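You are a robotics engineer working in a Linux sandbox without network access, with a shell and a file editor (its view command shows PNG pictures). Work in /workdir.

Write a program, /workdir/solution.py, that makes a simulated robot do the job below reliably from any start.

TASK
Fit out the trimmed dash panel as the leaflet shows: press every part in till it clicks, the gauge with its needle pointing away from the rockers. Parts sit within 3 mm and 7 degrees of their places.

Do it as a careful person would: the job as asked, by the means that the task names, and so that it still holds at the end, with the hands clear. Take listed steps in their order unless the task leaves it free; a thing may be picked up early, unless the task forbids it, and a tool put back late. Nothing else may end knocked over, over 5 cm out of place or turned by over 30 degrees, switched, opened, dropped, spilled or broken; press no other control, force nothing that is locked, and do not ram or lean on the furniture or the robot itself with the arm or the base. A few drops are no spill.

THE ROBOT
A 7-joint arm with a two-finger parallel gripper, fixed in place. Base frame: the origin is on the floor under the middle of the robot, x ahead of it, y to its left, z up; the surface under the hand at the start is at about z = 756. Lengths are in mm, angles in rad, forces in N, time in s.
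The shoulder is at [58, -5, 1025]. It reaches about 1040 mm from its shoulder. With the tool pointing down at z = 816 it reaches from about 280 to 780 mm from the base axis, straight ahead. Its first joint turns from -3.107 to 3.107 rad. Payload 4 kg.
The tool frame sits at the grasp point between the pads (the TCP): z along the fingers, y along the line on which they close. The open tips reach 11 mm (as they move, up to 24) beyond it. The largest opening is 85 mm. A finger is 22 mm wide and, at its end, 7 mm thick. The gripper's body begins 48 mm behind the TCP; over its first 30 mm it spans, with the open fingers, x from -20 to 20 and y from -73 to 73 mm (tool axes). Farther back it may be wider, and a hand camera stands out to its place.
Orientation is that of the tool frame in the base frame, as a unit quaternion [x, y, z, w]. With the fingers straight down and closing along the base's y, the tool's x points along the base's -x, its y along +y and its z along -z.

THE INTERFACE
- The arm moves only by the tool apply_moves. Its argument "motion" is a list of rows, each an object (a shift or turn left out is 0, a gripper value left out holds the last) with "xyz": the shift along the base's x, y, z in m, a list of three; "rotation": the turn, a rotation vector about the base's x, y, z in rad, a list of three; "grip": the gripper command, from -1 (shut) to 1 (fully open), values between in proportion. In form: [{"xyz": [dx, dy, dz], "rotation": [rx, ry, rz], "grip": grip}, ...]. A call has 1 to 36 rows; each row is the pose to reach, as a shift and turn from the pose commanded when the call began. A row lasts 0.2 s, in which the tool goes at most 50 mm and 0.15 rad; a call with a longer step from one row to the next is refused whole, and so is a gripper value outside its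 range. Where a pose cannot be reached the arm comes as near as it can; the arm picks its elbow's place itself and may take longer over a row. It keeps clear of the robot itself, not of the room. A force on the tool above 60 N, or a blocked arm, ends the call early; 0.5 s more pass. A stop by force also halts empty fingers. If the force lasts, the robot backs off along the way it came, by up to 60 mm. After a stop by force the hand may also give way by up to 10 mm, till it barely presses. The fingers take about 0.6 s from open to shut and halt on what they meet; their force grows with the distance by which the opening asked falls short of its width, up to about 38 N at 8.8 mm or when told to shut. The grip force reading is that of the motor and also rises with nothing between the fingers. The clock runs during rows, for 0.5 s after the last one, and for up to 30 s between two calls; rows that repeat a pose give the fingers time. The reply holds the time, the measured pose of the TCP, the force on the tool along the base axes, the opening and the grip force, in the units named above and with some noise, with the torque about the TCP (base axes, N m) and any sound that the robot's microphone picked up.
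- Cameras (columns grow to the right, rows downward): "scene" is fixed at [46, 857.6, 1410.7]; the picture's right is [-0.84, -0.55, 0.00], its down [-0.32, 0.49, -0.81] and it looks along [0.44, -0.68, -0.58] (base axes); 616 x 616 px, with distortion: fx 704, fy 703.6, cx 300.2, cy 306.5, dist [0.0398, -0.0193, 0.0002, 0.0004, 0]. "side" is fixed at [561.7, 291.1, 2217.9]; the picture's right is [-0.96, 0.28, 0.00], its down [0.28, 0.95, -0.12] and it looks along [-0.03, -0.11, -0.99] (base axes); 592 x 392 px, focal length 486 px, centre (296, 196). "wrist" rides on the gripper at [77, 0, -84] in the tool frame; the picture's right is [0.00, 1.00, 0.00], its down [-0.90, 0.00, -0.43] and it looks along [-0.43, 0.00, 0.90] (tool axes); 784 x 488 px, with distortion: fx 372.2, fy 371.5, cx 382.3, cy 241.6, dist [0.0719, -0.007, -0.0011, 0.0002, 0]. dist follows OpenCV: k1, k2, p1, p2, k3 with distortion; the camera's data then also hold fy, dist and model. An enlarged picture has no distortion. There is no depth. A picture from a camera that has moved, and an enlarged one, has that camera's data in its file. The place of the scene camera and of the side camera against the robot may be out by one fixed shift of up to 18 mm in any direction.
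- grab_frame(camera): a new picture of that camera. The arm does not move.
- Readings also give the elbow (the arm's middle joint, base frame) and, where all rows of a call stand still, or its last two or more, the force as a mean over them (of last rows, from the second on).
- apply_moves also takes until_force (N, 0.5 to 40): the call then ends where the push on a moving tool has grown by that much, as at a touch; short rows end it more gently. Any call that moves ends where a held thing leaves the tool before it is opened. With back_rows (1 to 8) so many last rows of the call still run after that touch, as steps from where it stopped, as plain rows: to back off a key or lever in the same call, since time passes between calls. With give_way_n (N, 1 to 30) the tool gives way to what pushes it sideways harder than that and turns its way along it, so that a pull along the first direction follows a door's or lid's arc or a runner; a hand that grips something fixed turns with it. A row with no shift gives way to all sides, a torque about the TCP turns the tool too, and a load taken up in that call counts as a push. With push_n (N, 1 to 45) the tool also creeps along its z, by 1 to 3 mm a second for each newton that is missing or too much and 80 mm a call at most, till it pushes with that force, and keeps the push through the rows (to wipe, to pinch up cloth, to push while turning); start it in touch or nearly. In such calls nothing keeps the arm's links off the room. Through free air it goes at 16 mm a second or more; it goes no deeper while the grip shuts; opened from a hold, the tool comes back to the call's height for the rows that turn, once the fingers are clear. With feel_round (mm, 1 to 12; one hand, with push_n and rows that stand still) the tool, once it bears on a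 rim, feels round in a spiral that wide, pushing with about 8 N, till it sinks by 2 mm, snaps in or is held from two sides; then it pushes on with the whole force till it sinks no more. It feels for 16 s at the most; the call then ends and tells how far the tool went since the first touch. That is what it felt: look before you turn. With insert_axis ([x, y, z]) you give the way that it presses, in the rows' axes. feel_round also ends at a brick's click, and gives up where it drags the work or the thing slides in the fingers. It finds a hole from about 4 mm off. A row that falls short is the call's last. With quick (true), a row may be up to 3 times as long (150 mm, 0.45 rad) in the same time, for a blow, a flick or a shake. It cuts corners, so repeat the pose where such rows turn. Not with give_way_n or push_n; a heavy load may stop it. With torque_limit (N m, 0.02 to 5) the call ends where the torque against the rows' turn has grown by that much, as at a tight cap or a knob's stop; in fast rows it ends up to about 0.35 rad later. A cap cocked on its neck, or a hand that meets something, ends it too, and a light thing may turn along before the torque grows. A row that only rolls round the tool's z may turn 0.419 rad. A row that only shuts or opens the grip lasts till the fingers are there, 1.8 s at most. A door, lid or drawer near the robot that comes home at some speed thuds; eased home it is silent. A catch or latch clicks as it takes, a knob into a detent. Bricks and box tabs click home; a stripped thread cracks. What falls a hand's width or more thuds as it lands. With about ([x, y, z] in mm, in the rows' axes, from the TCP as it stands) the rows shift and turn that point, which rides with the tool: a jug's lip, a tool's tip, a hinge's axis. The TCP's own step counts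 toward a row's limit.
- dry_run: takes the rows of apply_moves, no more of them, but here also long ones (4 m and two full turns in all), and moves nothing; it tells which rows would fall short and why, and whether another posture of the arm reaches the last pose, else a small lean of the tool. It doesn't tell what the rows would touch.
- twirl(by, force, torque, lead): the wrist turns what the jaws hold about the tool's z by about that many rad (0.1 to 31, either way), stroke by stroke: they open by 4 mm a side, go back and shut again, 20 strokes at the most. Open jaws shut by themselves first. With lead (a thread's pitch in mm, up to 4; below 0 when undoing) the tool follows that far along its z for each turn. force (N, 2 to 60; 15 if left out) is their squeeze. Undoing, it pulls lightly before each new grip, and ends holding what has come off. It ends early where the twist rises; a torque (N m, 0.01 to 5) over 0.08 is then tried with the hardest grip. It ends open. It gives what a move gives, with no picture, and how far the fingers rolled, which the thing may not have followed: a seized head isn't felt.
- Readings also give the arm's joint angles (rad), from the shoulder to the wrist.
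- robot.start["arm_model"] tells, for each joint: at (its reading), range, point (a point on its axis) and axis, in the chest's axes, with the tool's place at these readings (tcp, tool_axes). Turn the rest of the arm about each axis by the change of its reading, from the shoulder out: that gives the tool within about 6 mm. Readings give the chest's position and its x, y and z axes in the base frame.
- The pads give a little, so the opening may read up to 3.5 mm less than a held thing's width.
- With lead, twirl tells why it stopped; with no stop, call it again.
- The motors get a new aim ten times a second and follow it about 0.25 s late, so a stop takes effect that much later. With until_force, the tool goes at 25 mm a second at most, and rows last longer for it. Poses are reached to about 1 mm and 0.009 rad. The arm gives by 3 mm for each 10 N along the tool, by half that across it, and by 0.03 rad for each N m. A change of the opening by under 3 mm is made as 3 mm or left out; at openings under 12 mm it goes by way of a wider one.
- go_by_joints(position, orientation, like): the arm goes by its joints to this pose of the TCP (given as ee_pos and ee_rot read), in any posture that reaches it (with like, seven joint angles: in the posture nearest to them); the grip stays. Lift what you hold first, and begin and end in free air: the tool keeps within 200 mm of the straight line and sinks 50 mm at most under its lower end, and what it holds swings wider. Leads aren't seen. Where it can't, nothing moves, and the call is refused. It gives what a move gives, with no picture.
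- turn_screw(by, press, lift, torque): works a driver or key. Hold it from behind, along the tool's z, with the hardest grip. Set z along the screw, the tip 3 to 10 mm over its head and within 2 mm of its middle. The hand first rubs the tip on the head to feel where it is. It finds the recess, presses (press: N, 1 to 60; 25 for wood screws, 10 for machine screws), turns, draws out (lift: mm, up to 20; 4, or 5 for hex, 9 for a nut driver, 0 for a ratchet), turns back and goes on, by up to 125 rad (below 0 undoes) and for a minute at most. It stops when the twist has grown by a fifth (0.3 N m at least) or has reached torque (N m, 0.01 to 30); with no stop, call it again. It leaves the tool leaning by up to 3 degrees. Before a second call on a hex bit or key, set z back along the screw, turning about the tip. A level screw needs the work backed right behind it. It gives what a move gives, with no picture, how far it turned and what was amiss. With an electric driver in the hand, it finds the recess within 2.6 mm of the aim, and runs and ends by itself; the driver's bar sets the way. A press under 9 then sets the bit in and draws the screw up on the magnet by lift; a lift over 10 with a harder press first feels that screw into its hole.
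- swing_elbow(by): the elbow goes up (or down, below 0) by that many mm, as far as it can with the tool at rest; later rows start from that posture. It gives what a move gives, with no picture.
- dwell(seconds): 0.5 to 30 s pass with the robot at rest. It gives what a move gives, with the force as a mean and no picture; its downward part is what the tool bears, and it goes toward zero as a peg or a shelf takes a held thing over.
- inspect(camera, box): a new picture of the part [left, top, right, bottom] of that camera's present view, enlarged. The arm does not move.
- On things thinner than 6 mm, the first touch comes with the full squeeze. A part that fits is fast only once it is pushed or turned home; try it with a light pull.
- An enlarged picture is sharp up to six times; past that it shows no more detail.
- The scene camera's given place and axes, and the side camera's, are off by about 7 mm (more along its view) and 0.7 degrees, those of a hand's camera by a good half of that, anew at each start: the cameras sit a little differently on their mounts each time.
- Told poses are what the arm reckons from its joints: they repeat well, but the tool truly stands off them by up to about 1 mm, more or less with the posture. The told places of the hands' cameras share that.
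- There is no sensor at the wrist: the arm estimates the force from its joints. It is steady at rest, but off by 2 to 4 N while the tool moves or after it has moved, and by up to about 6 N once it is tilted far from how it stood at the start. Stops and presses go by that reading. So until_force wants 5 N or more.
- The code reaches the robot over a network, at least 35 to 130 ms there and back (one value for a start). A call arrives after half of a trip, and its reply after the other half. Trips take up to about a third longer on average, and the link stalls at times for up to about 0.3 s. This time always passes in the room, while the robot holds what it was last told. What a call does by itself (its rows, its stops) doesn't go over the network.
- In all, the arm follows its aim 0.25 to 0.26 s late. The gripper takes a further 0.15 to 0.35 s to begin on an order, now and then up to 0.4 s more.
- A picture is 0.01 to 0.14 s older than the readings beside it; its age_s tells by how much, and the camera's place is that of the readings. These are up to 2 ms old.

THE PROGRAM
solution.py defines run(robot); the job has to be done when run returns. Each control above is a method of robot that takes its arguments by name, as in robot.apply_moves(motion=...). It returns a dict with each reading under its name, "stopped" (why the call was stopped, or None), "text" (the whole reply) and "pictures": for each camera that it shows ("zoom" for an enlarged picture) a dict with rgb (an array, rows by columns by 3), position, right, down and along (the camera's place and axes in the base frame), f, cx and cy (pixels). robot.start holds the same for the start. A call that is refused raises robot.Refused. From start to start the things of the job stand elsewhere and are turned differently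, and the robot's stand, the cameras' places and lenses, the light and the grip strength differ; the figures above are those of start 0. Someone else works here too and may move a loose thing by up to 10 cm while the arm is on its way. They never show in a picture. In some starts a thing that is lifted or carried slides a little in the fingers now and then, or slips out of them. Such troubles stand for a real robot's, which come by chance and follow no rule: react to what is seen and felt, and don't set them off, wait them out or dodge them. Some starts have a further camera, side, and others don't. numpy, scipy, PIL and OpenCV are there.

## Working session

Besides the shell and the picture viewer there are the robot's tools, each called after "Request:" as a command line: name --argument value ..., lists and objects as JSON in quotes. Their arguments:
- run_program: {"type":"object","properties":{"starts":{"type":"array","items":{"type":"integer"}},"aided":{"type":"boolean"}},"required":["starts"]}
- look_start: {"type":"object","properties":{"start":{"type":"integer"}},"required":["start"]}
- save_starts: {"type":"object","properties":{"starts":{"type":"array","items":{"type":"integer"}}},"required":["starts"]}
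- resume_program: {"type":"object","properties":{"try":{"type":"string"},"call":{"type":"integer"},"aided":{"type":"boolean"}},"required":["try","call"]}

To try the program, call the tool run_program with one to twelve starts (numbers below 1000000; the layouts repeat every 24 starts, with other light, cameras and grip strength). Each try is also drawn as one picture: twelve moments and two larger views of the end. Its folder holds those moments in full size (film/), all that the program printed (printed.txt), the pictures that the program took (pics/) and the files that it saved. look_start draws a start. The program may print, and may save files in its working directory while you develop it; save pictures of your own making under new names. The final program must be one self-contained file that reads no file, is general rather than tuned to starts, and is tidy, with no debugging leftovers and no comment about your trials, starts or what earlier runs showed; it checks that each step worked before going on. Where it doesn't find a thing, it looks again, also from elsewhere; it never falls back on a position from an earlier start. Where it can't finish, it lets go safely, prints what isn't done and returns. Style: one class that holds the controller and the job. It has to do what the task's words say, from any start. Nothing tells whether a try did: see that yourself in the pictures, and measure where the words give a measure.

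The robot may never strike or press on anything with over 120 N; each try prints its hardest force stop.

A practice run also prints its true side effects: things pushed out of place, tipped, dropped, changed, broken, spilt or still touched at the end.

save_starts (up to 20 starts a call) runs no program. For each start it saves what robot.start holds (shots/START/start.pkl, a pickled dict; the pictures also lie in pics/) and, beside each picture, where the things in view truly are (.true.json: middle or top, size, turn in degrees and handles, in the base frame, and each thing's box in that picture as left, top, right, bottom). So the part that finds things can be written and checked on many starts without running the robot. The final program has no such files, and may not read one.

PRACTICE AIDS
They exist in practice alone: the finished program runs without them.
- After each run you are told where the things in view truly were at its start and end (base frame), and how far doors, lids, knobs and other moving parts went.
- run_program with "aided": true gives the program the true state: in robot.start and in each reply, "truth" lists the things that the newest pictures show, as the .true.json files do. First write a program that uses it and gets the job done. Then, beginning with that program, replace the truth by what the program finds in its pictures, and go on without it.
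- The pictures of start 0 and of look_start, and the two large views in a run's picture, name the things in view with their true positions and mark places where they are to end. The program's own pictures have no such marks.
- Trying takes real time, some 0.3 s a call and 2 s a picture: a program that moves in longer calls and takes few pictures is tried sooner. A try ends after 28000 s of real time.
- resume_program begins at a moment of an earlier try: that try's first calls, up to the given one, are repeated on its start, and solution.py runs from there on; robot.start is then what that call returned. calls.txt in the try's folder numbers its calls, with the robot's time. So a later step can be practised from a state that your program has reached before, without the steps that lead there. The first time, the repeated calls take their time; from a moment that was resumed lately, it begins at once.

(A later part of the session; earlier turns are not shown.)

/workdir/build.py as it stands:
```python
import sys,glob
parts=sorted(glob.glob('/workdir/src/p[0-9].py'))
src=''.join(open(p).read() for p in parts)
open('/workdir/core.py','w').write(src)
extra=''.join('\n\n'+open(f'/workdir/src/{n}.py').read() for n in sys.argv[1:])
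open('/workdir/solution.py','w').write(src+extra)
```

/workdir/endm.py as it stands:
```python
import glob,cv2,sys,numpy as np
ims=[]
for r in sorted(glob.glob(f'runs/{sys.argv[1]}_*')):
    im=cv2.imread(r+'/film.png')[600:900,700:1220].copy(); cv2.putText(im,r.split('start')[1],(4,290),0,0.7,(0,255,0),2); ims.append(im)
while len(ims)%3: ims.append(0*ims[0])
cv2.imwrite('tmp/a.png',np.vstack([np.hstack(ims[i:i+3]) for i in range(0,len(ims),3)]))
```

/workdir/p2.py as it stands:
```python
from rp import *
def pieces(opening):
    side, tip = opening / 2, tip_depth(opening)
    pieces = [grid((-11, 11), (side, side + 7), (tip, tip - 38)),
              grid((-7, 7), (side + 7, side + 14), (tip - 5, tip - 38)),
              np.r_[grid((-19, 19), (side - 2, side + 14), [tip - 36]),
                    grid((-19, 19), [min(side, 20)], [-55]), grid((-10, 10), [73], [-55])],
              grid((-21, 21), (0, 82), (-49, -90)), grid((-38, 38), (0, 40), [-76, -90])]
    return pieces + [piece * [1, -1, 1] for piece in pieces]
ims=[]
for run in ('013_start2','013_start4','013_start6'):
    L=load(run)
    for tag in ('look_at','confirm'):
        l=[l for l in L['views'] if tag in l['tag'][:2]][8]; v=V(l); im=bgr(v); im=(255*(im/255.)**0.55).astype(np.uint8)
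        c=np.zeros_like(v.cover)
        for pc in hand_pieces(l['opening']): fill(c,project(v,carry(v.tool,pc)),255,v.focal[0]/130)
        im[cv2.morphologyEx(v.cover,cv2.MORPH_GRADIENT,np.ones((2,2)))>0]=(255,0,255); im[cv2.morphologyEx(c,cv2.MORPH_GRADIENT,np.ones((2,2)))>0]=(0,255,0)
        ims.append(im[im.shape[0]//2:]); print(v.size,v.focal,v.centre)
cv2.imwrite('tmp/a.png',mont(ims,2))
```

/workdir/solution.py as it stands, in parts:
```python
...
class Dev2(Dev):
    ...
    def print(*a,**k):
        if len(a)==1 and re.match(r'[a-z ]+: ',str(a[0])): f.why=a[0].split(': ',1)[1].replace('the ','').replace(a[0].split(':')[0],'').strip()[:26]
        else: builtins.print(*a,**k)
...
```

```bash
cd /workdir && python build.py && python -c "import solution; print('ok')" && awk 'length>120' solution.py | wc -l && grep -n -i "truth\|open(\|pickle\|imwrite\|debug" solution.py; md5sum solution.py; cp solution.py bak/final_028.py; rm -rf bak/src_028; cp -r src bak/src_028; (python -m pyflakes solution.py 2>/dev/null || true); cat src/p2.py
```

```text
ok
0
afb319c111483f5aabe282d5ee04447b  solution.py

# ---------------------------------------------------------------- pictures

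def make_view(picture, camera=None):
    """A picture with its camera's model; the pose is the one told unless another is given."""
    if camera is None:
        axes = np.column_stack([picture['right'], picture['down'], picture['along']])
        camera = pose(Rotation.from_matrix(axes).as_matrix(), picture['position'])
    return SimpleNamespace(
        camera=camera, rgb=picture['rgb'].astype(np.float32),
        size=np.array(picture['rgb'].shape[1::-1]), cover=np.zeros(picture['rgb'].shape[:2], np.uint8),
        focal=np.array([picture['f'], picture.get('fy', picture['f'])]),
        centre=np.array([picture['cx'], picture['cy']]), lens=picture.get('dist', np.zeros(5)))


def distort(view, flat):
    k1, k2, p1, p2, k3 = view.lens
    x, y = flat[..., 0], flat[..., 1]
    square = np.minimum(x * x + y * y, 3.0)
    gain = 1 + square * (k1 + square * (k2 + square * k3))
    return np.stack([x * gain + 2 * p1 * x * y + p2 * (square + 2 * x * x),
                     y * gain + p1 * (square + 2 * y * y) + 2 * p2 * x * y], -1)


def project(view, points):
    """The pixels at which points are seen."""
    local = carry(inv(view.camera), points)
    flat = local[..., :2] / np.maximum(local[..., 2:], 1.0)
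    return distort(view, flat) * view.focal + view.centre


def rays_of(view, pixels):
    flat = wanted = (np.asarray(pixels) - view.centre) / view.focal
    for _ in range(6):
        flat = flat + 0.9 * (wanted - distort(view, flat))
    return np.insert(flat, 2, 1, axis=-1) @ view.camera[:3, :3].T


def at_height(view, rays, height):
    """The points at which rays from the camera come down to this height."""
    return view.camera[:3, 3] + rays * (height - view.camera[2, 3]) / np.minimum(rays[..., 2:], -0.05)


def scale_at(view, point):
    """Pixels to a mm at a point."""
    return view.focal[0] / max(carry(inv(view.camera), point)[2], 1.0)


def sample(image, pixels, outside=0.0):
    """An image's values at a two-dimensional array of pixels."""
    return cv2.remap(image, pixels.astype(np.float32), None, cv2.INTER_LINEAR,
                     borderMode=cv2.BORDER_CONSTANT, borderValue=[outside] * 4)


def in_sight(view, points):
    """Whether points lie within the picture and are not covered."""
    ahead = carry(inv(view.camera), points)[:, 2] > 5
    return ahead & (sample(view.cover, project(view, points)[None], outside=255)[0] == 0)


def between_pads(view, points):
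    """Whether points on a held part lie clear of the pads, which it sinks into a little."""
    return abs(carry(inv(view.tool), points)[:, 1]) < view.opening / 2 - 1


def fill(image, pixels, value, margin=0):
    """Paint the convex hull of some pixels, widened by a margin."""
    hull = cv2.convexHull(np.round(np.clip(pixels.reshape(-1, 2), -4e3, 4e3) * 8).astype(np.int32))
    cv2.fillConvexPoly(image, hull, value, shift=3)
    if margin:
        cv2.polylines(image, [hull], True, value, 2 * int(np.ceil(margin)), shift=3)


def fill_solid(image, view, corners, value, margin):
    """Paint where a convex solid, a margin larger, lies in a view, unless it is behind the camera."""
    corners = corners.reshape(-1, 3)
    if carry(inv(view.camera), corners)[:, 2].min() > 5:
        fill(image, project(view, corners), value, margin * scale_at(view, corners.mean(0)))


def cover_part(view, shape, frame):
    """Mark what a part hides."""
    for rings in np.split(carry(frame, shape.rings), [STEM + 1]):
        fill_solid(view.cover, view, rings, 255, 1)


def plan_points(frame, half_x, half_y, step):
    """A raster of points in a frame's level plane, with rows along its x."""
    y, x = np.mgrid[-(half_y // step):half_y // step + 1, -(half_x // step):half_x // step + 1] * step
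    return carry(frame, np.dstack([x, y, 0 * x]))


def best_match(image, points, templates):
    """Score, point and key of the best match of any of the templates in a plan view."""
    matches = []
    for key, template in templates:
        scores = cv2.filter2D(image, -1, template.astype(np.float32), borderType=cv2.BORDER_REPLICATE)
        matches.append((scores.max(), points.reshape(-1, 3)[scores.argmax()], key))
    return max(matches, key=lambda match: match[0])


# ---------------------------------------------------------------- fitting edges

def part_edges(shape, eye):
    """The edges of a part that show from an eye in its frame: points, tangents and weights."""
    sight = eye - shape.points
    facing = np.einsum('nsk,nk->ns', shape.normals, sight) > 0
    crease = np.einsum('nk,nk->n', shape.normals[:, 0], shape.normals[:, 1]) < 0.9
    border = shape.sides[:, 0] != shape.sides[:, 1]
    rim = facing[:, 0] != facing[:, 1]
    shown = np.flatnonzero(rim | facing.all(1) & (crease | border))
    rays = shape.points[shown, None] + unit(sight[shown, None]) * np.arange(1, 40, 1.5)[:, None]
    shown = shown[~inside(shape, rays).any(1)]
    weights = shape.lengths * np.where(rim | border, 1.0, 0.5)
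    return shape.points[shown], shape.tangents[shown], weights[shown]


def hole_corners(step):
    kind, *place = step
    corners = outline(SHAPES[kind].halves[STEM] + HOLE_PLAY, SHAPES[kind].square) + place
    return np.insert(corners, 2, 0, axis=1)


def hole_edges(steps, eye):
    """The edges of the holes for these steps that show from an eye in the panel's frame."""
    edges = []
    for corners in map(hole_corners, steps):
        ends = np.roll(corners, -1, axis=0)
        line, points, lengths = sample_lines(corners, ends, 3.0)
        tangents = unit(ends - corners)[line]
        far = np.sum(np.cross(UP, tangents) * (eye - points), axis=1) > 0
        edges += [(points, tangents, lengths * np.where(far, 0.3, 1)),
                  (points[far] - SHEET * UP, tangents[far], lengths[far])]
    return [np.concatenate(column) for column in zip(*edges)]


def edge_normals(view, frame, edges, freedoms, pivot, shows):
    """For the edges that show in a view: pixels, normals, weights and how each freedom moves them.

    A normal is as long as the tolerance of the fit, which is also the unit of the movement.
    """
    points, tangents, weights = edges(carry(inv(frame), view.camera[:3, 3]))
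    points, tangents = carry(frame, points), tangents @ frame[:3, :3].T
    seen = shows(view, points)
    points, tangents, weights = points[seen], tangents[seen], weights[seen]
    if len(points) < 12:
        return None
    pixels, tolerance = project(view, points), EDGE_TOLERANCE * view.focal[0]
    normals = unit(project(view, points + 0.1 * tangents) - pixels)[:, ::-1] * [-1, 1]
    moves = freedoms[:, None, :3] + np.cross(freedoms[:, None, 3:], points - carry(frame, pivot))
    slopes = 100 * ((project(view, points + moves / 100) - pixels) * normals).sum(2).T
    return SimpleNamespace(view=view, pixels=pixels, normals=normals * tolerance, weights=weights,
                           slopes=slopes / tolerance)


def edge_ridges(edges, count):
    """How marked an edge is at count steps either way along the normals; only the ridges are kept."""
    normals = edges.normals[:, None]
    lines = edges.pixels[:, None] + EDGE_STEP * np.arange(-count - 2, count + 3)[:, None] * normals
    aside = normals[..., ::-1] * [-1, 1] * max(1 / norm(normals[0]), 1.5 * EDGE_STEP)
    rgb = sum(sample(edges.view.rgb, lines + k * aside, np.nan) for k in (-1, 0, 1)) / 3
    change = np.nan_to_num(norm(rgb[:, 4:] + rgb[:, 3:-1] - rgb[:, 1:-3] - rgb[:, :-4], axis=2))
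    faint = 0.2 * np.nan_to_num(rgb[:, 2:-2].mean(2)) + 3
    return (change == maximum_filter1d(change, 5, axis=1)) * change ** 2 / (change ** 2 + faint ** 2)


def search_edges(offsets, ridges, weights, slopes, settled):
    """The change within the freedoms that lays the most edges on ridges: a narrowing random search."""
    random = np.random.default_rng(0)
    rows = np.arange(len(ridges))
    tries = random.normal(0, 1.2, (3000, slopes.shape[1])) - settled
    tries[0] = 0
    for width, spread in ((2.5, 0.25), (1.5, 0.08), (1.0, 0)):
        bell = np.exp(-0.5 * ((offsets[:, None] - offsets) / width) ** 2)
        near = np.minimum(ridges @ bell, maximum_filter1d(ridges, 1 + 2 * int(1.5 * width / EDGE_STEP), axis=1))
        index = np.round((tries @ slopes.T - offsets[0]) / EDGE_STEP).astype(int)
        scores = near[rows, index.clip(0, len(offsets) - 1)] @ weights
        best = tries[np.argsort(0.006 * ((tries + settled) ** 2).sum(1) - scores)[:80]]
        tries = np.r_[best, np.repeat(best, 20, 0) + random.normal(0, spread, (1600, best.shape[1]))]
    return best[0]


def fit_edges(views, frame, edges, freedoms, pivot=(0, 0, 0), shows=in_sight):
    """Move a model till its edges lie on the pictures'; returns its pose and the share that does.

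    edges(eye) gives the model's edges. Each freedom is a shift and a turn about the pivot, in base
    axes and as large as is likely.
    """
    start, freedoms = frame, np.array(freedoms, float)
    middle = carry(frame, pivot)
    settled, share = np.zeros(len(freedoms)), 0.0
    for stage in range(4):
        shown = list(filter(None, (edge_normals(view, frame, edges, freedoms, pivot, shows) for view in views)))
        if not shown:
            return start, 0.0
        weights = np.concatenate([some.weights for some in shown])
        weights, slopes = weights / weights.sum(), np.concatenate([some.slopes for some in shown])
        count = int((5 + (3, 1, 0, 0)[stage] * norm(slopes, axis=1).max()) / EDGE_STEP)
        offsets = EDGE_STEP * np.arange(-count, count + 1)
        ridges = np.concatenate([edge_ridges(some, count) for some in shown])
        change = search_edges(offsets, ridges, weights, slopes, settled) if stage < 2 else 0 * settled
        for _ in range(8):
            pull = ridges * np.exp(-0.5 * (offsets - (slopes @ change)[:, None]) ** 2)
            found = pull @ offsets / (pull.sum(1) + 1e-9)
            trust = 25 * weights * np.minimum(pull.sum(1), 1)
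            change = np.linalg.solve(slopes.T * trust @ slopes + np.eye(len(change)),
                                     slopes.T @ (trust * found) - settled)
        settled, share = settled + change, weights @ np.minimum(pull.sum(1), 1)
        move = settled @ freedoms
        frame = pose(turn(move[3:]), middle + move[:3]) @ shifted(start, -middle)
    return frame, share


def fit_part(views, shape, frame, freedoms, shows=in_sight):
    return fit_edges(views, frame, lambda eye: part_edges(shape, eye), freedoms, shape.waist, shows)


def fit_holes(view, panel, steps, freedoms):
    return fit_edges([view], panel, lambda eye: hole_edges(steps, eye), freedoms)


def shift_along(axis, size):
    return np.r_[np.multiply(axis, size), 0, 0, 0]


def turn_about(axis, size):
    return np.r_[0, 0, 0, np.multiply(axis, size)]


def all_freedoms(shift, spin):
    return [shift_along(axis, shift) for axis in np.eye(3)] + [turn_about(axis, spin) for axis in np.eye(3)]


# ---------------------------------------------------------------- finding the panel

def panel_template(yaw, step):
    """A plan view of the panel: a pale face with dark holes and a dark surround."""
    points = plan_points(level((0, 0, 0), -yaw), 200, 200, step)
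    x, y = abs(points[..., 0]), abs(points[..., 1])
    face, holes = (x < 160) & (y < 95), np.zeros(x.shape, bool)
    for kind, *place in STEPS:
        holes |= inside(SHAPES[kind], points - (*place, -5))
    surround = (x < 172) & (y < 107) & ~face
    return sum(weight * region / region.sum()
               for weight, region in ((1, face & ~holes), (-0.7, holes), (-0.3, surround)))


def match_panel(view, middle, reach, yaws, step):
    """Score and pose of the best match of the panel within reach of a point."""
    points = plan_points(level(middle), reach + 200, reach + 200, step)
    pixels = project(view, points)
    image, seen = np.log(sample(view.rgb[..., 2], pixels) + 12), sample(view.cover, pixels, 255) == 0
    if not seen.any():
        return 0.0, level(middle)
    image[~seen] = image[seen].mean()
    score, point, yaw = best_match(image, points, ((yaw, panel_template(yaw, step)) for yaw in yaws))
    return score, level(point, yaw)


def find_holes(view, panel, steps):
    """The panel's pose shifted till the holes of these steps lie where a close view shows them, if it does."""
    freedoms = [shift_along(axis, size) for axis, size in zip(np.eye(3), (1.5, 1.5, 0.3))]
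    for shift in sorted(grid((0, -4, 4), (0, -4, 4), [0]), key=norm):
        seen, share = fit_holes(view, shifted(panel, shift), steps, freedoms)
        if share > (0.7 if shift.any() else 0.45):
            return seen
    return panel


def solve_mount(sightings, panel, mount, height=None):
    """The panel's pose and the camera's pose on the hand that agree with all sightings of the panel."""
    holes = np.array([(x, y, 0) for _, x, y in STEPS])

    def poses(values):
        return (level(panel[:3, 3] + values[:3], yaw_of(panel) + values[3] / 100),
                mount @ pose(turn(values[7:] / 300), values[4:7]))

    def errors(values):
        true_panel, true_mount = poses(values)
        terms = [values[4:] / 5, [] if height is None else [10 * (true_panel[2, 3] - height)]]
        for view, seen_panel in sightings:
            seen = holes[in_sight(view, carry(seen_panel, holes))]
            measured = carry(inv(view.camera) @ seen_panel, seen)
            expected = carry(inv(view.tool @ true_mount) @ true_panel, seen)
            terms.append((expected * measured[:, 2:] / expected[:, 2:] - measured).ravel())
        return np.concatenate(terms)

    return poses(least_squares(errors, np.zeros(10)).x)
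```

Request:
run_program --starts '[96000,96002,96004,96006,96008,96010,96012,96014,96016,96018,96020,96022]'

```text
start 96000: the program ran to its end; ended at 573 s after 399 calls; force stops 0; side effects: none; picture: runs/028_start96000/film.png
truly, at the start (base frame, mm): round air vent middle [395.0, 253.0, 754.0], turned -174.0 degrees; round air vent middle [560.0, 469.0, 754.0], turned -127.0 degrees; round gauge middle [369.0, 41.0, 755.0], turned 52.0 degrees; orange horn button middle [539.0, -251.0, 754.0], turned 11.0 degrees; white accessory port middle [789.0, -157.0, 753.0], turned -13.0 degrees; cable grommet middle [700.0, 303.0, 749.0], turned -2.0 degrees; cable grommet middle [523.0, 600.0, 749.0], turned 111.0 degrees; white push clip middle [366.0, 436.0, 751.0], turned 125.0 degrees; white push clip middle [471.0, 404.0, 751.0], turned -35.0 degrees; white push clip middle [381.0, 319.0, 751.0], turned -66.0 degrees; white push clip middle [363.0, 361.0, 751.0], turned 171.0 degrees; red pilot lens middle [615.0, -19.0, 753.0], turned -42.0 degrees; red rocker middle [370.0, -184.0, 755.0], turned 119.0 degrees; yellow pilot lens middle [686.0, -137.0, 753.0], turned 132.0 degrees; yellow rocker middle [481.0, -273.0, 755.0], turned 54.0 degrees; green pilot lens middle [696.0, -212.0, 753.0], turned 43.0 degrees
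truly, at the end (base frame, mm): round air vent middle [585.0, 103.0, 786.0], turned -173.0 degrees; round air vent middle [585.0, 299.0, 786.0], turned -127.0 degrees; round gauge middle [590.0, 201.0, 784.0], turned -87.0 degrees; orange horn button middle [527.0, 309.0, 789.0], turned 14.0 degrees; white accessory port middle [527.0, 93.0, 786.0], turned -14.0 degrees; cable grommet middle [482.0, 305.0, 789.0], turned -2.0 degrees; cable grommet middle [482.0, 95.0, 789.0], turned 116.0 degrees; white push clip middle [622.0, 344.0, 787.0], turned 127.0 degrees; white push clip middle [466.0, 343.0, 787.0], turned -35.0 degrees; white push clip middle [624.0, 58.0, 787.0], turned -76.0 degrees; white push clip middle [468.0, 57.0, 787.0], turned 169.0 degrees; red pilot lens middle [537.0, 258.0, 789.0], turned -44.0 degrees; red rocker middle [487.0, 257.0, 787.0], turned 91.0 degrees; yellow pilot lens middle [537.0, 220.0, 789.0], turned 171.0 degrees; yellow rocker middle [487.0, 219.0, 787.0], turned 90.0 degrees; green pilot lens middle [537.0, 182.0, 789.0], turned 34.0 degrees
All parts have clicked in.

start 96002: the program ran to its end; ended at 672 s after 434 calls; force stops 0; side effects: none; picture: runs/028_start96002/film.png
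truly, at the start (base frame, mm): round air vent middle [209.0, 609.0, 754.0], turned -72.0 degrees; round air vent middle [169.0, 718.0, 754.0], turned -146.0 degrees; round gauge middle [781.0, 214.0, 755.0], turned 125.0 degrees; orange horn button middle [629.0, 255.0, 754.0], turned 138.0 degrees; white accessory port middle [691.0, 174.0, 753.0], turned -47.0 degrees; cable grommet middle [-14.0, 647.0, 749.0], turned 173.0 degrees; cable grommet middle [145.0, 485.0, 749.0], turned 95.0 degrees; white push clip middle [212.0, 206.0, 751.0], turned -13.0 degrees; white push clip middle [147.0, 331.0, 751.0], turned -137.0 degrees; white push clip middle [193.0, 269.0, 751.0], turned 118.0 degrees; white push clip middle [43.0, 663.0, 751.0], turned -18.0 degrees; red pilot lens middle [571.0, 250.0, 753.0], turned 26.0 degrees; red rocker middle [548.0, 386.0, 755.0], turned 167.0 degrees; yellow pilot lens middle [548.0, 152.0, 753.0], turned -157.0 degrees; yellow rocker middle [599.0, 177.0, 755.0], turned 8.0 degrees; green pilot lens middle [617.0, 37.0, 753.0], turned 80.0 degrees
truly, at the end (base frame, mm): round air vent middle [448.0, 310.0, 786.0], turned -71.0 degrees; round air vent middle [309.0, 448.0, 786.0], turned -144.0 degrees; round gauge middle [382.0, 383.0, 784.0], turned -46.0 degrees; orange horn button middle [261.0, 414.0, 789.0], turned -69.0 degrees; white accessory port middle [414.0, 262.0, 786.0], turned -54.0 degrees; cable grommet middle [231.0, 380.0, 789.0], turned 174.0 degrees; cable grommet middle [380.0, 232.0, 789.0], turned 100.0 degrees; white push clip middle [396.0, 195.0, 787.0], turned 1.0 degrees; white push clip middle [194.0, 397.0, 787.0], turned -104.0 degrees; white push clip middle [506.0, 305.0, 787.0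], turned 118.0 degrees; white push clip middle [304.0, 507.0, 787.0], turned -21.0 degrees; red pilot lens middle [304.0, 385.0, 789.0], turned 25.0 degrees; red rocker middle [269.0, 350.0, 787.0], turned 135.0 degrees; yellow pilot lens middle [331.0, 359.0, 789.0], turned -165.0 degrees; yellow rocker middle [296.0, 323.0, 787.0], turned -45.0 degrees; green pilot lens middle [358.0, 332.0, 789.0], turned 78.0 degrees
blue rocker: the blue rocker is no longer where it was
horn: stopped in row 5: the held thing left the tool; the commanded pose is now the measured one
All parts have clicked in.

start 96004: the program ran to its end; ended at 595 s after 397 calls; force stops 0; side effects: none; picture: runs/028_start96004/film.png
truly, at the start (base frame, mm): round air vent middle [453.0, 559.0, 754.0], turned 153.0 degrees; round air vent middle [658.0, 428.0, 754.0], turned -86.0 degrees; round gauge middle [627.0, -265.0, 755.0], turned 174.0 degrees; orange horn button middle [393.0, -57.0, 754.0], turned -134.0 degrees; white accessory port middle [726.0, -397.0, 753.0], turned 44.0 degrees; cable grommet middle [708.0, 116.0, 749.0], turned 148.0 degrees; cable grommet middle [480.0, 375.0, 749.0], turned 100.0 degrees; white push clip middle [360.0, 441.0, 751.0], turned 52.0 degrees; white push clip middle [599.0, 424.0, 751.0], turned 78.0 degrees; white push clip middle [551.0, 449.0, 751.0], turned -148.0 degrees; white push clip middle [396.0, 55.0, 751.0], turned 158.0 degrees; red pilot lens middle [544.0, -269.0, 753.0], turned -168.0 degrees; red rocker middle [757.0, -211.0, 755.0], turned 110.0 degrees; yellow pilot lens middle [344.0, -258.0, 753.0], turned 169.0 degrees; yellow rocker middle [488.0, -130.0, 755.0], turned 178.0 degrees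; green pilot lens middle [586.0, -114.0, 753.0], turned 71.0 degrees
truly, at the end (base frame, mm): round air vent middle [586.0, 1.0, 786.0], turned 151.0 degrees; round air vent middle [586.0, 197.0, 786.0], turned -86.0 degrees; round gauge middle [591.0, 99.0, 784.0], turned -92.0 degrees; orange horn button middle [528.0, 207.0, 789.0], turned -133.0 degrees; white accessory port middle [528.0, -9.0, 786.0], turned 39.0 degrees; cable grommet middle [483.0, 204.0, 789.0], turned 151.0 degrees; cable grommet middle [483.0, -6.0, 789.0], turned 104.0 degrees; white push clip middle [468.0, -44.0, 787.0], turned 53.0 degrees; white push clip middle [624.0, 242.0, 787.0], turned 78.0 degrees; white push clip middle [468.0, 242.0, 787.0], turned -128.0 degrees; white push clip middle [624.0, -44.0, 787.0], turned 162.0 degrees; red pilot lens middle [538.0, 156.0, 789.0], turned -166.0 degrees; red rocker middle [488.0, 156.0, 787.0], turned 90.0 degrees; yellow pilot lens middle [538.0, 118.0, 789.0], turned 169.0 degrees; yellow rocker middle [488.0, 118.0, 787.0], turned -90.0 degrees; green pilot lens middle [538.0, 80.0, 789.0], turned 61.0 degrees
All parts have clicked in.

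start 96006: the program ran to its end; ended at 668 s after 422 calls; force stops 0; side effects: none; picture: runs/028_start96006/film.png
truly, at the start (base frame, mm): round air vent middle [309.0, 669.0, 754.0], turned -65.0 degrees; round air vent middle [338.0, 569.0, 754.0], turned 24.0 degrees; round gauge middle [724.0, -5.0, 755.0], turned 46.0 degrees; orange horn button middle [734.0, 139.0, 754.0], turned 20.0 degrees; white accessory port middle [556.0, 49.0, 753.0], turned -42.0 degrees; cable grommet middle [157.0, 632.0, 749.0], turned 19.0 degrees; cable grommet middle [164.0, 289.0, 749.0], turned -110.0 degrees; white push clip middle [201.0, 362.0, 751.0], turned -142.0 degrees; white push clip middle [93.0, 485.0, 751.0], turned -111.0 degrees; white push clip middle [178.0, 546.0, 751.0], turned -9.0 degrees; white push clip middle [53.0, 390.0, 751.0], turned 136.0 degrees; red pilot lens middle [285.0, 148.0, 753.0], turned -35.0 degrees; red rocker middle [568.0, -112.0, 755.0], turned -93.0 degrees; yellow pilot lens middle [757.0, 88.0, 753.0], turned 61.0 degrees; yellow rocker middle [668.0, 218.0, 755.0], turned -36.0 degrees; green pilot lens middle [186.0, 239.0, 753.0], turned 83.0 degrees
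truly, at the end (base frame, mm): round air vent middle [380.0, 377.0, 786.0], turned -64.0 degrees; round air vent middle [519.0, 238.0, 786.0], turned 25.0 degrees; round gauge middle [453.0, 311.0, 784.0], turned -43.0 degrees; orange horn button middle [332.0, 343.0, 789.0], turned 20.0 degrees; white accessory port middle [485.0, 190.0, 786.0], turned -45.0 degrees; cable grommet middle [303.0, 309.0, 789.0], turned 16.0 degrees; cable grommet middle [451.0, 161.0, 789.0], turned -111.0 degrees; white push clip middle [265.0, 325.0, 787.0], turned -143.0 degrees; white push clip middle [467.0, 123.0, 787.0], turned -160.0 degrees; white push clip middle [578.0, 233.0, 787.0], turned -12.0 degrees; white push clip middle [375.0, 436.0, 787.0], turned 134.0 degrees; red pilot lens middle [375.0, 314.0, 789.0], turned -34.0 degrees; red rocker middle [340.0, 279.0, 787.0], turned -45.0 degrees; yellow pilot lens middle [402.0, 287.0, 789.0], turned 59.0 degrees; yellow rocker middle [367.0, 252.0, 787.0], turned -46.0 degrees; green pilot lens middle [429.0, 260.0, 789.0], turned 103.0 degrees
blue rocker: the blue rocker has slipped
All parts have clicked in.

start 96008: the program ran to its end; ended at 600 s after 409 calls; force stops 0; side effects: none; picture: runs/028_start96008/film.png
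truly, at the start (base frame, mm): round air vent middle [382.0, 708.0, 754.0], turned -166.0 degrees; round air vent middle [177.0, 590.0, 754.0], turned 134.0 degrees; round gauge middle [663.0, 95.0, 755.0], turned -168.0 degrees; orange horn button middle [692.0, 304.0, 754.0], turned -106.0 degrees; white accessory port middle [526.0, -24.0, 753.0], turned 25.0 degrees; cable grommet middle [286.0, 470.0, 749.0], turned -146.0 degrees; cable grommet middle [351.0, 636.0, 749.0], turned 54.0 degrees; white push clip middle [312.0, 518.0, 751.0], turned 134.0 degrees; white push clip middle [332.0, 588.0, 751.0], turned -46.0 degrees; white push clip middle [393.0, 558.0, 751.0], turned -178.0 degrees; white push clip middle [44.0, 557.0, 751.0], turned 126.0 degrees; red pilot lens middle [687.0, 220.0, 753.0], turned -45.0 degrees; red rocker middle [451.0, 97.0, 755.0], turned -21.0 degrees; yellow pilot lens middle [834.0, 299.0, 753.0], turned 150.0 degrees; yellow rocker middle [590.0, 401.0, 755.0], turned 88.0 degrees; green pilot lens middle [687.0, 16.0, 753.0], turned -51.0 degrees
truly, at the end (base frame, mm): round air vent middle [415.0, 413.0, 786.0], turned -168.0 degrees; round air vent middle [554.0, 274.0, 786.0], turned 132.0 degrees; round gauge middle [488.0, 347.0, 784.0], turned -46.0 degrees; orange horn button middle [367.0, 379.0, 789.0], turned -108.0 degrees; white accessory port middle [520.0, 226.0, 786.0], turned 31.0 degrees; cable grommet middle [486.0, 196.0, 789.0], turned -147.0 degrees; cable grommet middle [338.0, 345.0, 789.0], turned 51.0 degrees; white push clip middle [503.0, 159.0, 787.0], turned 138.0 degrees; white push clip middle [300.0, 361.0, 787.0], turned -88.0 degrees; white push clip middle [613.0, 269.0,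 787.0], turned -178.0 degrees; white push clip middle [410.0, 471.0, 787.0], turned 128.0 degrees; red pilot lens middle [410.0, 350.0, 789.0], turned -45.0 degrees; red rocker middle [375.0, 314.0, 787.0], turned -45.0 degrees; yellow pilot lens middle [437.0, 323.0, 789.0], turned 142.0 degrees; yellow rocker middle [402.0, 287.0, 787.0], turned 135.0 degrees; green pilot lens middle [464.0, 296.0, 789.0], turned -39.0 degrees
All parts have clicked in.

start 96010: the program ran to its end; ended at 636 s after 427 calls; force stops 0; side effects: none; picture: runs/028_start96010/film.png
truly, at the start (base frame, mm): round air vent middle [215.0, 631.0, 754.0], turned -54.0 degrees; round air vent middle [465.0, 557.0, 754.0], turned -156.0 degrees; round gauge middle [892.0, 178.0, 755.0], turned -32.0 degrees; orange horn button middle [692.0, 206.0, 754.0], turned 168.0 degrees; white accessory port middle [693.0, -117.0, 753.0], turned 129.0 degrees; cable grommet middle [136.0, 330.0, 749.0], turned -18.0 degrees; cable grommet middle [303.0, 410.0, 749.0], turned 123.0 degrees; white push clip middle [136.0, 441.0, 751.0], turned 104.0 degrees; white push clip middle [418.0, 495.0, 751.0], turned 89.0 degrees; white push clip middle [276.0, 184.0, 751.0], turned 153.0 degrees; white push clip middle [66.0, 379.0, 751.0], turned 0.0 degrees; red pilot lens middle [467.0, 17.0, 753.0], turned -160.0 degrees; red rocker middle [646.0, -196.0, 755.0], turned 147.0 degrees; yellow pilot lens middle [872.0, -23.0, 753.0], turned -163.0 degrees; yellow rocker middle [793.0, 107.0, 755.0], turned -137.0 degrees; green pilot lens middle [351.0, 116.0, 753.0], turned -69.0 degrees
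truly, at the end (base frame, mm): round air vent middle [555.0, 203.0, 786.0], turned -52.0 degrees; round air vent middle [416.0, 342.0, 786.0], turned -153.0 degrees; round gauge middle [489.0, 276.0, 784.0], turned -44.0 degrees; orange horn button middle [368.0, 308.0, 789.0], turned 168.0 degrees; white accessory port middle [521.0, 155.0, 786.0], turned 139.0 degrees; cable grommet middle [487.0, 125.0, 789.0], turned -37.0 degrees; cable grommet middle [338.0, 274.0, 789.0], turned 122.0 degrees; white push clip middle [503.0, 88.0, 787.0], turned 57.0 degrees; white push clip middle [411.0, 400.0, 787.0], turned 82.0 degrees; white push clip middle [613.0, 198.0, 787.0], turned 153.0 degrees; white push clip middle [301.0, 290.0, 787.0], turned -57.0 degrees; red pilot lens middle [411.0, 279.0, 789.0], turned -161.0 degrees; red rocker middle [376.0, 243.0, 787.0], turned 135.0 degrees; yellow pilot lens middle [438.0, 252.0, 789.0], turned -164.0 degrees; yellow rocker middle [402.0, 216.0, 787.0], turned 135.0 degrees; green pilot lens middle [465.0, 225.0, 789.0], turned -79.0 degrees
blue lens: the blue lens is no longer where it was
All parts have clicked in.

start 96012: the program ran to its end; ended at 634 s after 402 calls; force stops 0; side effects: none; picture: runs/028_start96012/film.png
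truly, at the start (base frame, mm): round air vent middle [414.0, 614.0, 754.0], turned -112.0 degrees; round air vent middle [357.0, 802.0, 754.0], turned -50.0 degrees; round gauge middle [808.0, 12.0, 755.0], turned 11.0 degrees; orange horn button middle [464.0, 129.0, 754.0], turned 116.0 degrees; white accessory port middle [749.0, 174.0, 753.0], turned -156.0 degrees; cable grommet middle [157.0, 437.0, 749.0], turned 65.0 degrees; cable grommet middle [130.0, 690.0, 749.0], turned -50.0 degrees; white push clip middle [268.0, 546.0, 751.0], turned 159.0 degrees; white push clip middle [199.0, 612.0, 751.0], turned 61.0 degrees; white push clip middle [305.0, 253.0, 751.0], turned -38.0 degrees; white push clip middle [68.0, 566.0, 751.0], turned 72.0 degrees; red pilot lens middle [703.0, 268.0, 753.0], turned 147.0 degrees; red rocker middle [634.0, 179.0, 755.0], turned -5.0 degrees; yellow pilot lens middle [575.0, 13.0, 753.0], turned -19.0 degrees; yellow rocker middle [388.0, 239.0, 755.0], turned 97.0 degrees; green pilot lens middle [670.0, 215.0, 753.0], turned -109.0 degrees
truly, at the end (base frame, mm): round air vent middle [588.0, 309.0, 786.0], turned -112.0 degrees; round air vent middle [450.0, 448.0, 786.0], turned -41.0 degrees; round gauge middle [522.0, 382.0, 784.0], turned -43.0 degrees; orange horn button middle [401.0, 414.0, 789.0], turned 115.0 degrees; white accessory port middle [554.0, 261.0, 786.0], turned -154.0 degrees; cable grommet middle [520.0, 231.0, 789.0], turned 61.0 degrees; cable grommet middle [372.0, 380.0, 789.0], turned -51.0 degrees; white push clip middle [445.0, 506.0, 787.0], turned 156.0 degrees; white push clip middle [334.0, 396.0, 787.0], turned 95.0 degrees; white push clip middle [647.0, 304.0, 787.0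], turned -37.0 degrees; white push clip middle [537.0, 194.0, 787.0], turned 70.0 degrees; red pilot lens middle [445.0, 385.0, 789.0], turned 147.0 degrees; red rocker middle [409.0, 349.0, 787.0], turned -45.0 degrees; yellow pilot lens middle [471.0, 358.0, 789.0], turned -42.0 degrees; yellow rocker middle [436.0, 322.0, 787.0], turned 136.0 degrees; green pilot lens middle [498.0, 331.0, 789.0], turned -124.0 degrees
All parts have clicked in.

start 96014: the program ran to its end; ended at 695 s after 453 calls; force stops 0; side effects: none; picture: runs/028_start96014/film.png
truly, at the start (base frame, mm): round air vent middle [337.0, 672.0, 754.0], turned 20.0 degrees; round air vent middle [102.0, 760.0, 754.0], turned 178.0 degrees; round gauge middle [331.0, 231.0, 755.0], turned -54.0 degrees; orange horn button middle [767.0, 300.0, 754.0], turned 104.0 degrees; white accessory port middle [548.0, 149.0, 753.0], turned 17.0 degrees; cable grommet middle [456.0, 532.0, 749.0], turned -155.0 degrees; cable grommet middle [178.0, 596.0, 749.0], turned 8.0 degrees; white push clip middle [-35.0, 704.0, 751.0], turned 127.0 degrees; white push clip middle [127.0, 403.0, 751.0], turned -64.0 degrees; white push clip middle [216.0, 515.0, 751.0], turned -89.0 degrees; white push clip middle [206.0, 470.0, 751.0], turned 19.0 degrees; red pilot lens middle [217.0, 297.0, 753.0], turned 166.0 degrees; red rocker middle [755.0, 169.0, 755.0], turned -156.0 degrees; yellow pilot lens middle [682.0, 27.0, 753.0], turned -118.0 degrees; yellow rocker middle [618.0, 295.0, 755.0], turned -152.0 degrees; green pilot lens middle [683.0, 100.0, 753.0], turned -150.0 degrees
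truly, at the end (base frame, mm): round air vent middle [483.0, 345.0, 786.0], turned 20.0 degrees; round air vent middle [344.0, 484.0, 786.0], turned 179.0 degrees; round gauge middle [417.0, 418.0, 784.0], turned -45.0 degrees; orange horn button middle [296.0, 450.0, 789.0], turned 105.0 degrees; white accessory port middle [449.0, 297.0, 786.0], turned 18.0 degrees; cable grommet middle [415.0, 267.0, 789.0], turned -151.0 degrees; cable grommet middle [267.0, 416.0, 789.0], turned 9.0 degrees; white push clip middle [229.0, 432.0, 787.0], turned 135.0 degrees; white push clip middle [339.0, 542.0, 787.0], turned -61.0 degrees; white push clip middle [542.0, 340.0, 787.0], turned -111.0 degrees; white push clip middle [432.0, 230.0, 787.0], turned 17.0 degrees; red pilot lens middle [339.0, 421.0, 789.0], turned 166.0 degrees; red rocker middle [304.0, 385.0, 787.0], turned 135.0 degrees; yellow pilot lens middle [366.0, 394.0, 789.0], turned -119.0 degrees; yellow rocker middle [331.0, 359.0, 787.0], turned 135.0 degrees; green pilot lens middle [393.0, 367.0, 789.0], turned -147.0 degrees
blue lens: the blue lens is no longer where it was
blue lens: the blue lens must be grasped anew
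All parts have clicked in.

start 96016: the program ran to its end; ended at 674 s after 415 calls; force stops 0; side effects: none; picture: runs/028_start96016/film.png
truly, at the start (base frame, mm): round air vent middle [685.0, 462.0, 754.0], turned -129.0 degrees; round air vent middle [599.0, 371.0, 754.0], turned -179.0 degrees; round gauge middle [576.0, -315.0, 755.0], turned -96.0 degrees; orange horn button middle [421.0, -207.0, 754.0], turned -178.0 degrees; white accessory port middle [759.0, -339.0, 753.0], turned -55.0 degrees; cable grommet middle [411.0, 534.0, 749.0], turned 175.0 degrees; cable grommet middle [414.0, 452.0, 749.0], turned 53.0 degrees; white push clip middle [599.0, 445.0, 751.0], turned -5.0 degrees; white push clip middle [440.0, 237.0, 751.0], turned -177.0 degrees; white push clip middle [849.0, 448.0, 751.0], turned 46.0 degrees; white push clip middle [441.0, 324.0, 751.0], turned 20.0 degrees; red pilot lens middle [443.0, 131.0, 753.0], turned -39.0 degrees; red rocker middle [446.0, 3.0, 755.0], turned -1.0 degrees; yellow pilot lens middle [761.0, -114.0, 753.0], turned -155.0 degrees; yellow rocker middle [556.0, -93.0, 755.0], turned -81.0 degrees; green pilot lens middle [673.0, -153.0, 753.0], turned -79.0 degrees
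truly, at the end (base frame, mm): round air vent middle [636.0, 248.0, 786.0], turned -129.0 degrees; round air vent middle [635.0, 52.0, 786.0], turned -179.0 degrees; round gauge middle [640.0, 150.0, 784.0], turned -89.0 degrees; orange horn button middle [578.0, 258.0, 789.0], turned 180.0 degrees; white accessory port middle [577.0, 42.0, 786.0], turned -50.0 degrees; cable grommet middle [532.0, 45.0, 789.0], turned 160.0 degrees; cable grommet middle [533.0, 255.0, 789.0], turned 56.0 degrees; white push clip middle [673.0, 7.0, 787.0], turned -11.0 degrees; white push clip middle [518.0, 293.0, 787.0], turned -145.0 degrees; white push clip middle [674.0, 293.0, 787.0], turned 45.0 degrees; white push clip middle [517.0, 7.0, 787.0], turned 17.0 degrees; red pilot lens middle [587.0, 207.0, 789.0], turned -39.0 degrees; red rocker middle [537.0, 207.0, 787.0], turned 90.0 degrees; yellow pilot lens middle [587.0, 169.0, 789.0], turned -117.0 degrees; yellow rocker middle [537.0, 169.0, 787.0], turned -90.0 degrees; green pilot lens middle [587.0, 131.0, 789.0], turned -90.0 degrees
red rocker: the red rocker is no longer where it was
All parts have clicked in.

start 96018: the program ran to its end; ended at 592 s after 396 calls; force stops 0; side effects: none; picture: runs/028_start96018/film.png
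truly, at the start (base frame, mm): round air vent middle [588.0, 587.0, 754.0], turned 45.0 degrees; round air vent middle [617.0, 447.0, 754.0], turned 127.0 degrees; round gauge middle [462.0, -327.0, 755.0], turned -80.0 degrees; orange horn button middle [758.0, -105.0, 754.0], turned -31.0 degrees; white accessory port middle [693.0, -92.0, 753.0], turned -79.0 degrees; cable grommet middle [338.0, 197.0, 749.0], turned -165.0 degrees; cable grommet middle [426.0, 359.0, 749.0], turned 45.0 degrees; white push clip middle [503.0, 604.0, 751.0], turned -106.0 degrees; white push clip middle [292.0, 379.0, 751.0], turned -88.0 degrees; white push clip middle [350.0, 304.0, 751.0], turned -13.0 degrees; white push clip middle [413.0, 561.0, 751.0], turned -120.0 degrees; red pilot lens middle [522.0, -130.0, 753.0], turned 57.0 degrees; red rocker middle [652.0, -211.0, 755.0], turned 14.0 degrees; yellow pilot lens middle [432.0, -72.0, 753.0], turned -92.0 degrees; yellow rocker middle [457.0, -233.0, 755.0], turned -61.0 degrees; green pilot lens middle [550.0, -65.0, 753.0], turned 115.0 degrees
truly, at the end (base frame, mm): round air vent middle [535.0, 249.0, 786.0], turned 45.0 degrees; round air vent middle [536.0, 53.0, 786.0], turned 127.0 degrees; round gauge middle [540.0, 151.0, 784.0], turned -91.0 degrees; orange horn button middle [476.0, 258.0, 789.0], turned -31.0 degrees; white accessory port middle [478.0, 42.0, 786.0], turned -77.0 degrees; cable grommet middle [431.0, 255.0, 789.0], turned -173.0 degrees; cable grommet middle [433.0, 45.0, 789.0], turned 8.0 degrees; white push clip middle [416.0, 293.0, 787.0], turned -73.0 degrees; white push clip middle [574.0, 8.0, 787.0], turned -111.0 degrees; white push clip middle [418.0, 7.0, 787.0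], turned -12.0 degrees; white push clip middle [572.0, 294.0, 787.0], turned -122.0 degrees; red pilot lens middle [487.0, 207.0, 789.0], turned 56.0 degrees; red rocker middle [437.0, 207.0, 787.0], turned 90.0 degrees; yellow pilot lens middle [487.0, 169.0, 789.0], turned -42.0 degrees; yellow rocker middle [437.0, 169.0, 787.0], turned -90.0 degrees; green pilot lens middle [487.0, 131.0, 789.0], turned 154.0 degrees
All parts have clicked in.

start 96020: the program ran to its end; ended at 581 s after 391 calls; force stops 0; side effects: none; picture: runs/028_start96020/film.png
truly, at the start (base frame, mm): round air vent middle [271.0, 569.0, 754.0], turned -149.0 degrees; round air vent middle [179.0, 461.0, 754.0], turned -129.0 degrees; round gauge middle [659.0, 238.0, 755.0], turned 113.0 degrees; orange horn button middle [646.0, 68.0, 754.0], turned -101.0 degrees; white accessory port middle [559.0, 106.0, 753.0], turned -10.0 degrees; cable grommet middle [366.0, 518.0, 749.0], turned 14.0 degrees; cable grommet middle [45.0, 583.0, 749.0], turned -145.0 degrees; white push clip middle [135.0, 312.0, 751.0], turned 39.0 degrees; white push clip middle [190.0, 295.0, 751.0], turned -6.0 degrees; white push clip middle [-14.0, 512.0, 751.0], turned -39.0 degrees; white push clip middle [121.0, 348.0, 751.0], turned 138.0 degrees; red pilot lens middle [318.0, 167.0, 753.0], turned 0.0 degrees; red rocker middle [386.0, 65.0, 755.0], turned -38.0 degrees; yellow pilot lens middle [632.0, -1.0, 753.0], turned 31.0 degrees; yellow rocker middle [541.0, 346.0, 755.0], turned 118.0 degrees; green pilot lens middle [340.0, 129.0, 753.0], turned 107.0 degrees
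truly, at the end (base frame, mm): round air vent middle [484.0, 274.0, 786.0], turned -149.0 degrees; round air vent middle [345.0, 412.0, 786.0], turned -129.0 degrees; round gauge middle [418.0, 347.0, 784.0], turned -46.0 degrees; orange horn button middle [297.0, 378.0, 789.0], turned -100.0 degrees; white accessory port middle [450.0, 226.0, 786.0], turned -4.0 degrees; cable grommet middle [416.0, 196.0, 789.0], turned 15.0 degrees; cable grommet middle [267.0, 344.0, 789.0], turned -144.0 degrees; white push clip middle [432.0, 159.0, 787.0], turned 36.0 degrees; white push clip middle [230.0, 361.0, 787.0], turned -46.0 degrees; white push clip middle [542.0, 269.0, 787.0], turned -42.0 degrees; white push clip middle [340.0, 471.0, 787.0], turned 139.0 degrees; red pilot lens middle [340.0, 349.0, 789.0], turned 2.0 degrees; red rocker middle [305.0, 314.0, 787.0], turned -46.0 degrees; yellow pilot lens middle [367.0, 323.0, 789.0], turned 31.0 degrees; yellow rocker middle [332.0, 287.0, 787.0], turned 135.0 degrees; green pilot lens middle [394.0, 296.0, 789.0], turned 96.0 degrees
All parts have clicked in.

start 96022: the program ran to its end; ended at 568 s after 404 calls; force stops 0; side effects: none; picture: runs/028_start96022/film.png
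truly, at the start (base frame, mm): round air vent middle [217.0, 441.0, 754.0], turned -44.0 degrees; round air vent middle [344.0, 537.0, 754.0], turned -117.0 degrees; round gauge middle [670.0, 45.0, 755.0], turned 27.0 degrees; orange horn button middle [719.0, -186.0, 754.0], turned 154.0 degrees; white accessory port middle [785.0, 117.0, 753.0], turned 159.0 degrees; cable grommet middle [139.0, 476.0, 749.0], turned -128.0 degrees; cable grommet middle [246.0, 615.0, 749.0], turned 142.0 degrees; white push clip middle [117.0, 356.0, 751.0], turned 179.0 degrees; white push clip middle [273.0, 521.0, 751.0], turned 126.0 degrees; white push clip middle [333.0, 644.0, 751.0], turned 144.0 degrees; white push clip middle [230.0, 509.0, 751.0], turned 133.0 degrees; red pilot lens middle [641.0, 119.0, 753.0], turned -180.0 degrees; red rocker middle [688.0, 171.0, 755.0], turned -123.0 degrees; yellow pilot lens middle [795.0, -56.0, 753.0], turned 176.0 degrees; yellow rocker middle [463.0, -10.0, 755.0], turned -127.0 degrees; green pilot lens middle [373.0, 63.0, 753.0], turned -137.0 degrees
truly, at the end (base frame, mm): round air vent middle [416.0, 342.0, 786.0], turned -44.0 degrees; round air vent middle [554.0, 203.0, 786.0], turned -117.0 degrees; round gauge middle [489.0, 276.0, 784.0], turned -45.0 degrees; orange horn button middle [368.0, 308.0, 789.0], turned 154.0 degrees; white accessory port middle [520.0, 155.0, 786.0], turned 173.0 degrees; cable grommet middle [338.0, 274.0, 789.0], turned -128.0 degrees; cable grommet middle [486.0, 126.0, 789.0], turned 142.0 degrees; white push clip middle [503.0, 88.0, 787.0], turned 175.0 degrees; white push clip middle [613.0, 198.0, 787.0], turned 104.0 degrees; white push clip middle [411.0, 401.0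, 787.0], turned 144.0 degrees; white push clip middle [300.0, 290.0, 787.0], turned 101.0 degrees; red pilot lens middle [411.0, 279.0, 789.0], turned 179.0 degrees; red rocker middle [375.0, 244.0, 787.0], turned -45.0 degrees; yellow pilot lens middle [438.0, 252.0, 789.0], turned 175.0 degrees; yellow rocker middle [402.0, 217.0, 787.0], turned 134.0 degrees; green pilot lens middle [464.0, 225.0, 789.0], turned -139.0 degrees
All parts have clicked in.
```

```bash
cd /workdir && python endm.py 028 && ls runs/028_start96002 runs/028_start96002/film && for s in 96002 96006 96014; do echo == $s; grep -n -i "thud\|fell\|drop\|left the tool" runs/028_start$s/calls.txt | head; done; head -5 runs/028_start96002/calls.txt
```

```text
runs/028_start96002:
calls.txt
film
film.png
pics
printed.txt
solution.py

runs/028_start96002/film:
00_0s.png
01_26s.png
02_70s.png
03_91s.png
04_117s.png
05_154s.png
06_215s.png
07_269s.png
08_334s.png
09_429s.png
10_596s.png
11_672s.png
== 96002
== 96006
== 96014
1 8.5 s go_by_joints
2 10.3 s apply_moves
3 10.4 s grab_frame
4 15.9 s apply_moves
5 16.0 s grab_frame
```

View /workdir/tmp/a.png

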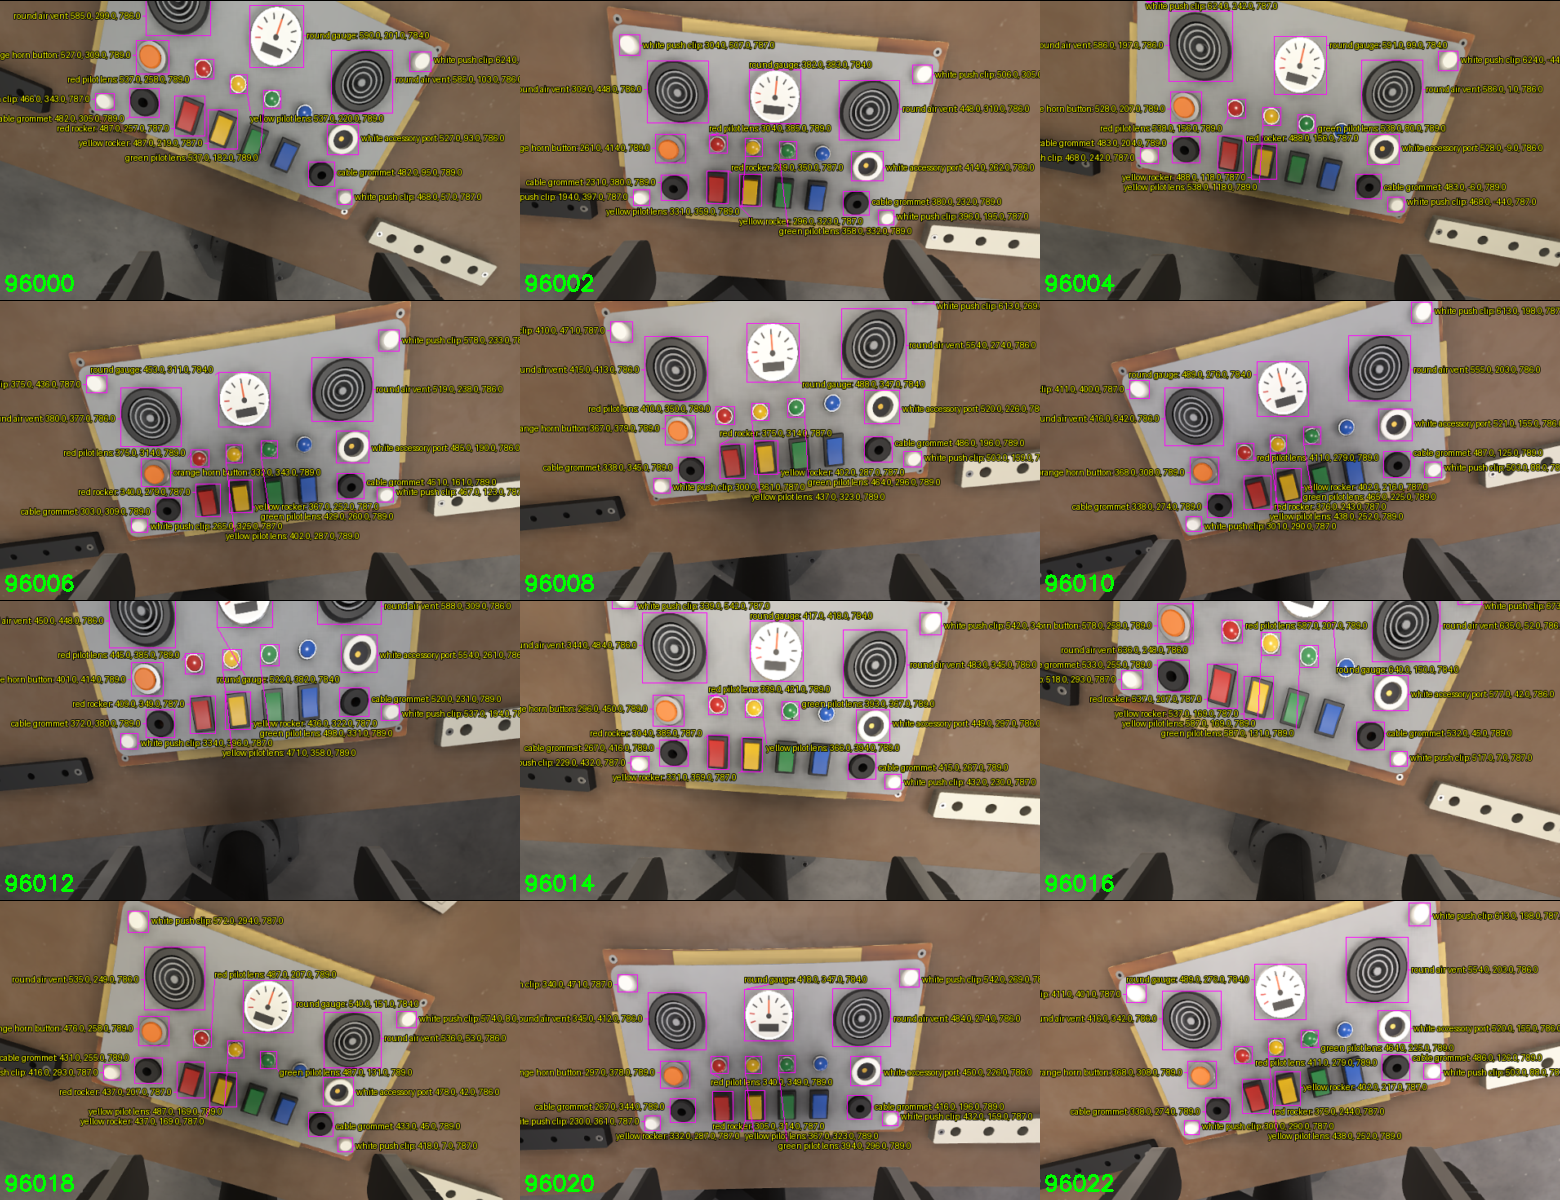

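```bash
cd /workdir && for s in 96002 96006 96010 96014 96016; do echo == $s; python - <<E
import re
L=[l.split() for l in open('runs/028_start$s/calls.txt')]
# stretches with three zooms in a row of looks = stray examination
names=[l[3] for l in L]
out=[]
for i in range(len(L)-8):
    if names[i:i+9]==['apply_moves','grab_frame','inspect']*3: out.append((L[i][0],L[i][1]))
print(out)
E
done; ls runs/028_start96002/pics | wc -l; ls runs/028_start96002/pics | sed -n 1,12p
```

```text
== 96002
[]
== 96006
[]
== 96010
[('169', '276.4')]
== 96014
[]
== 96016
[]
214
000_scene.json
000_scene.png
000_side.json
000_side.png
000_wrist.json
000_wrist.png
004_wrist.json
004_wrist.png
007_wrist.json
007_wrist.png
009_wrist.json
009_wrist.png
```

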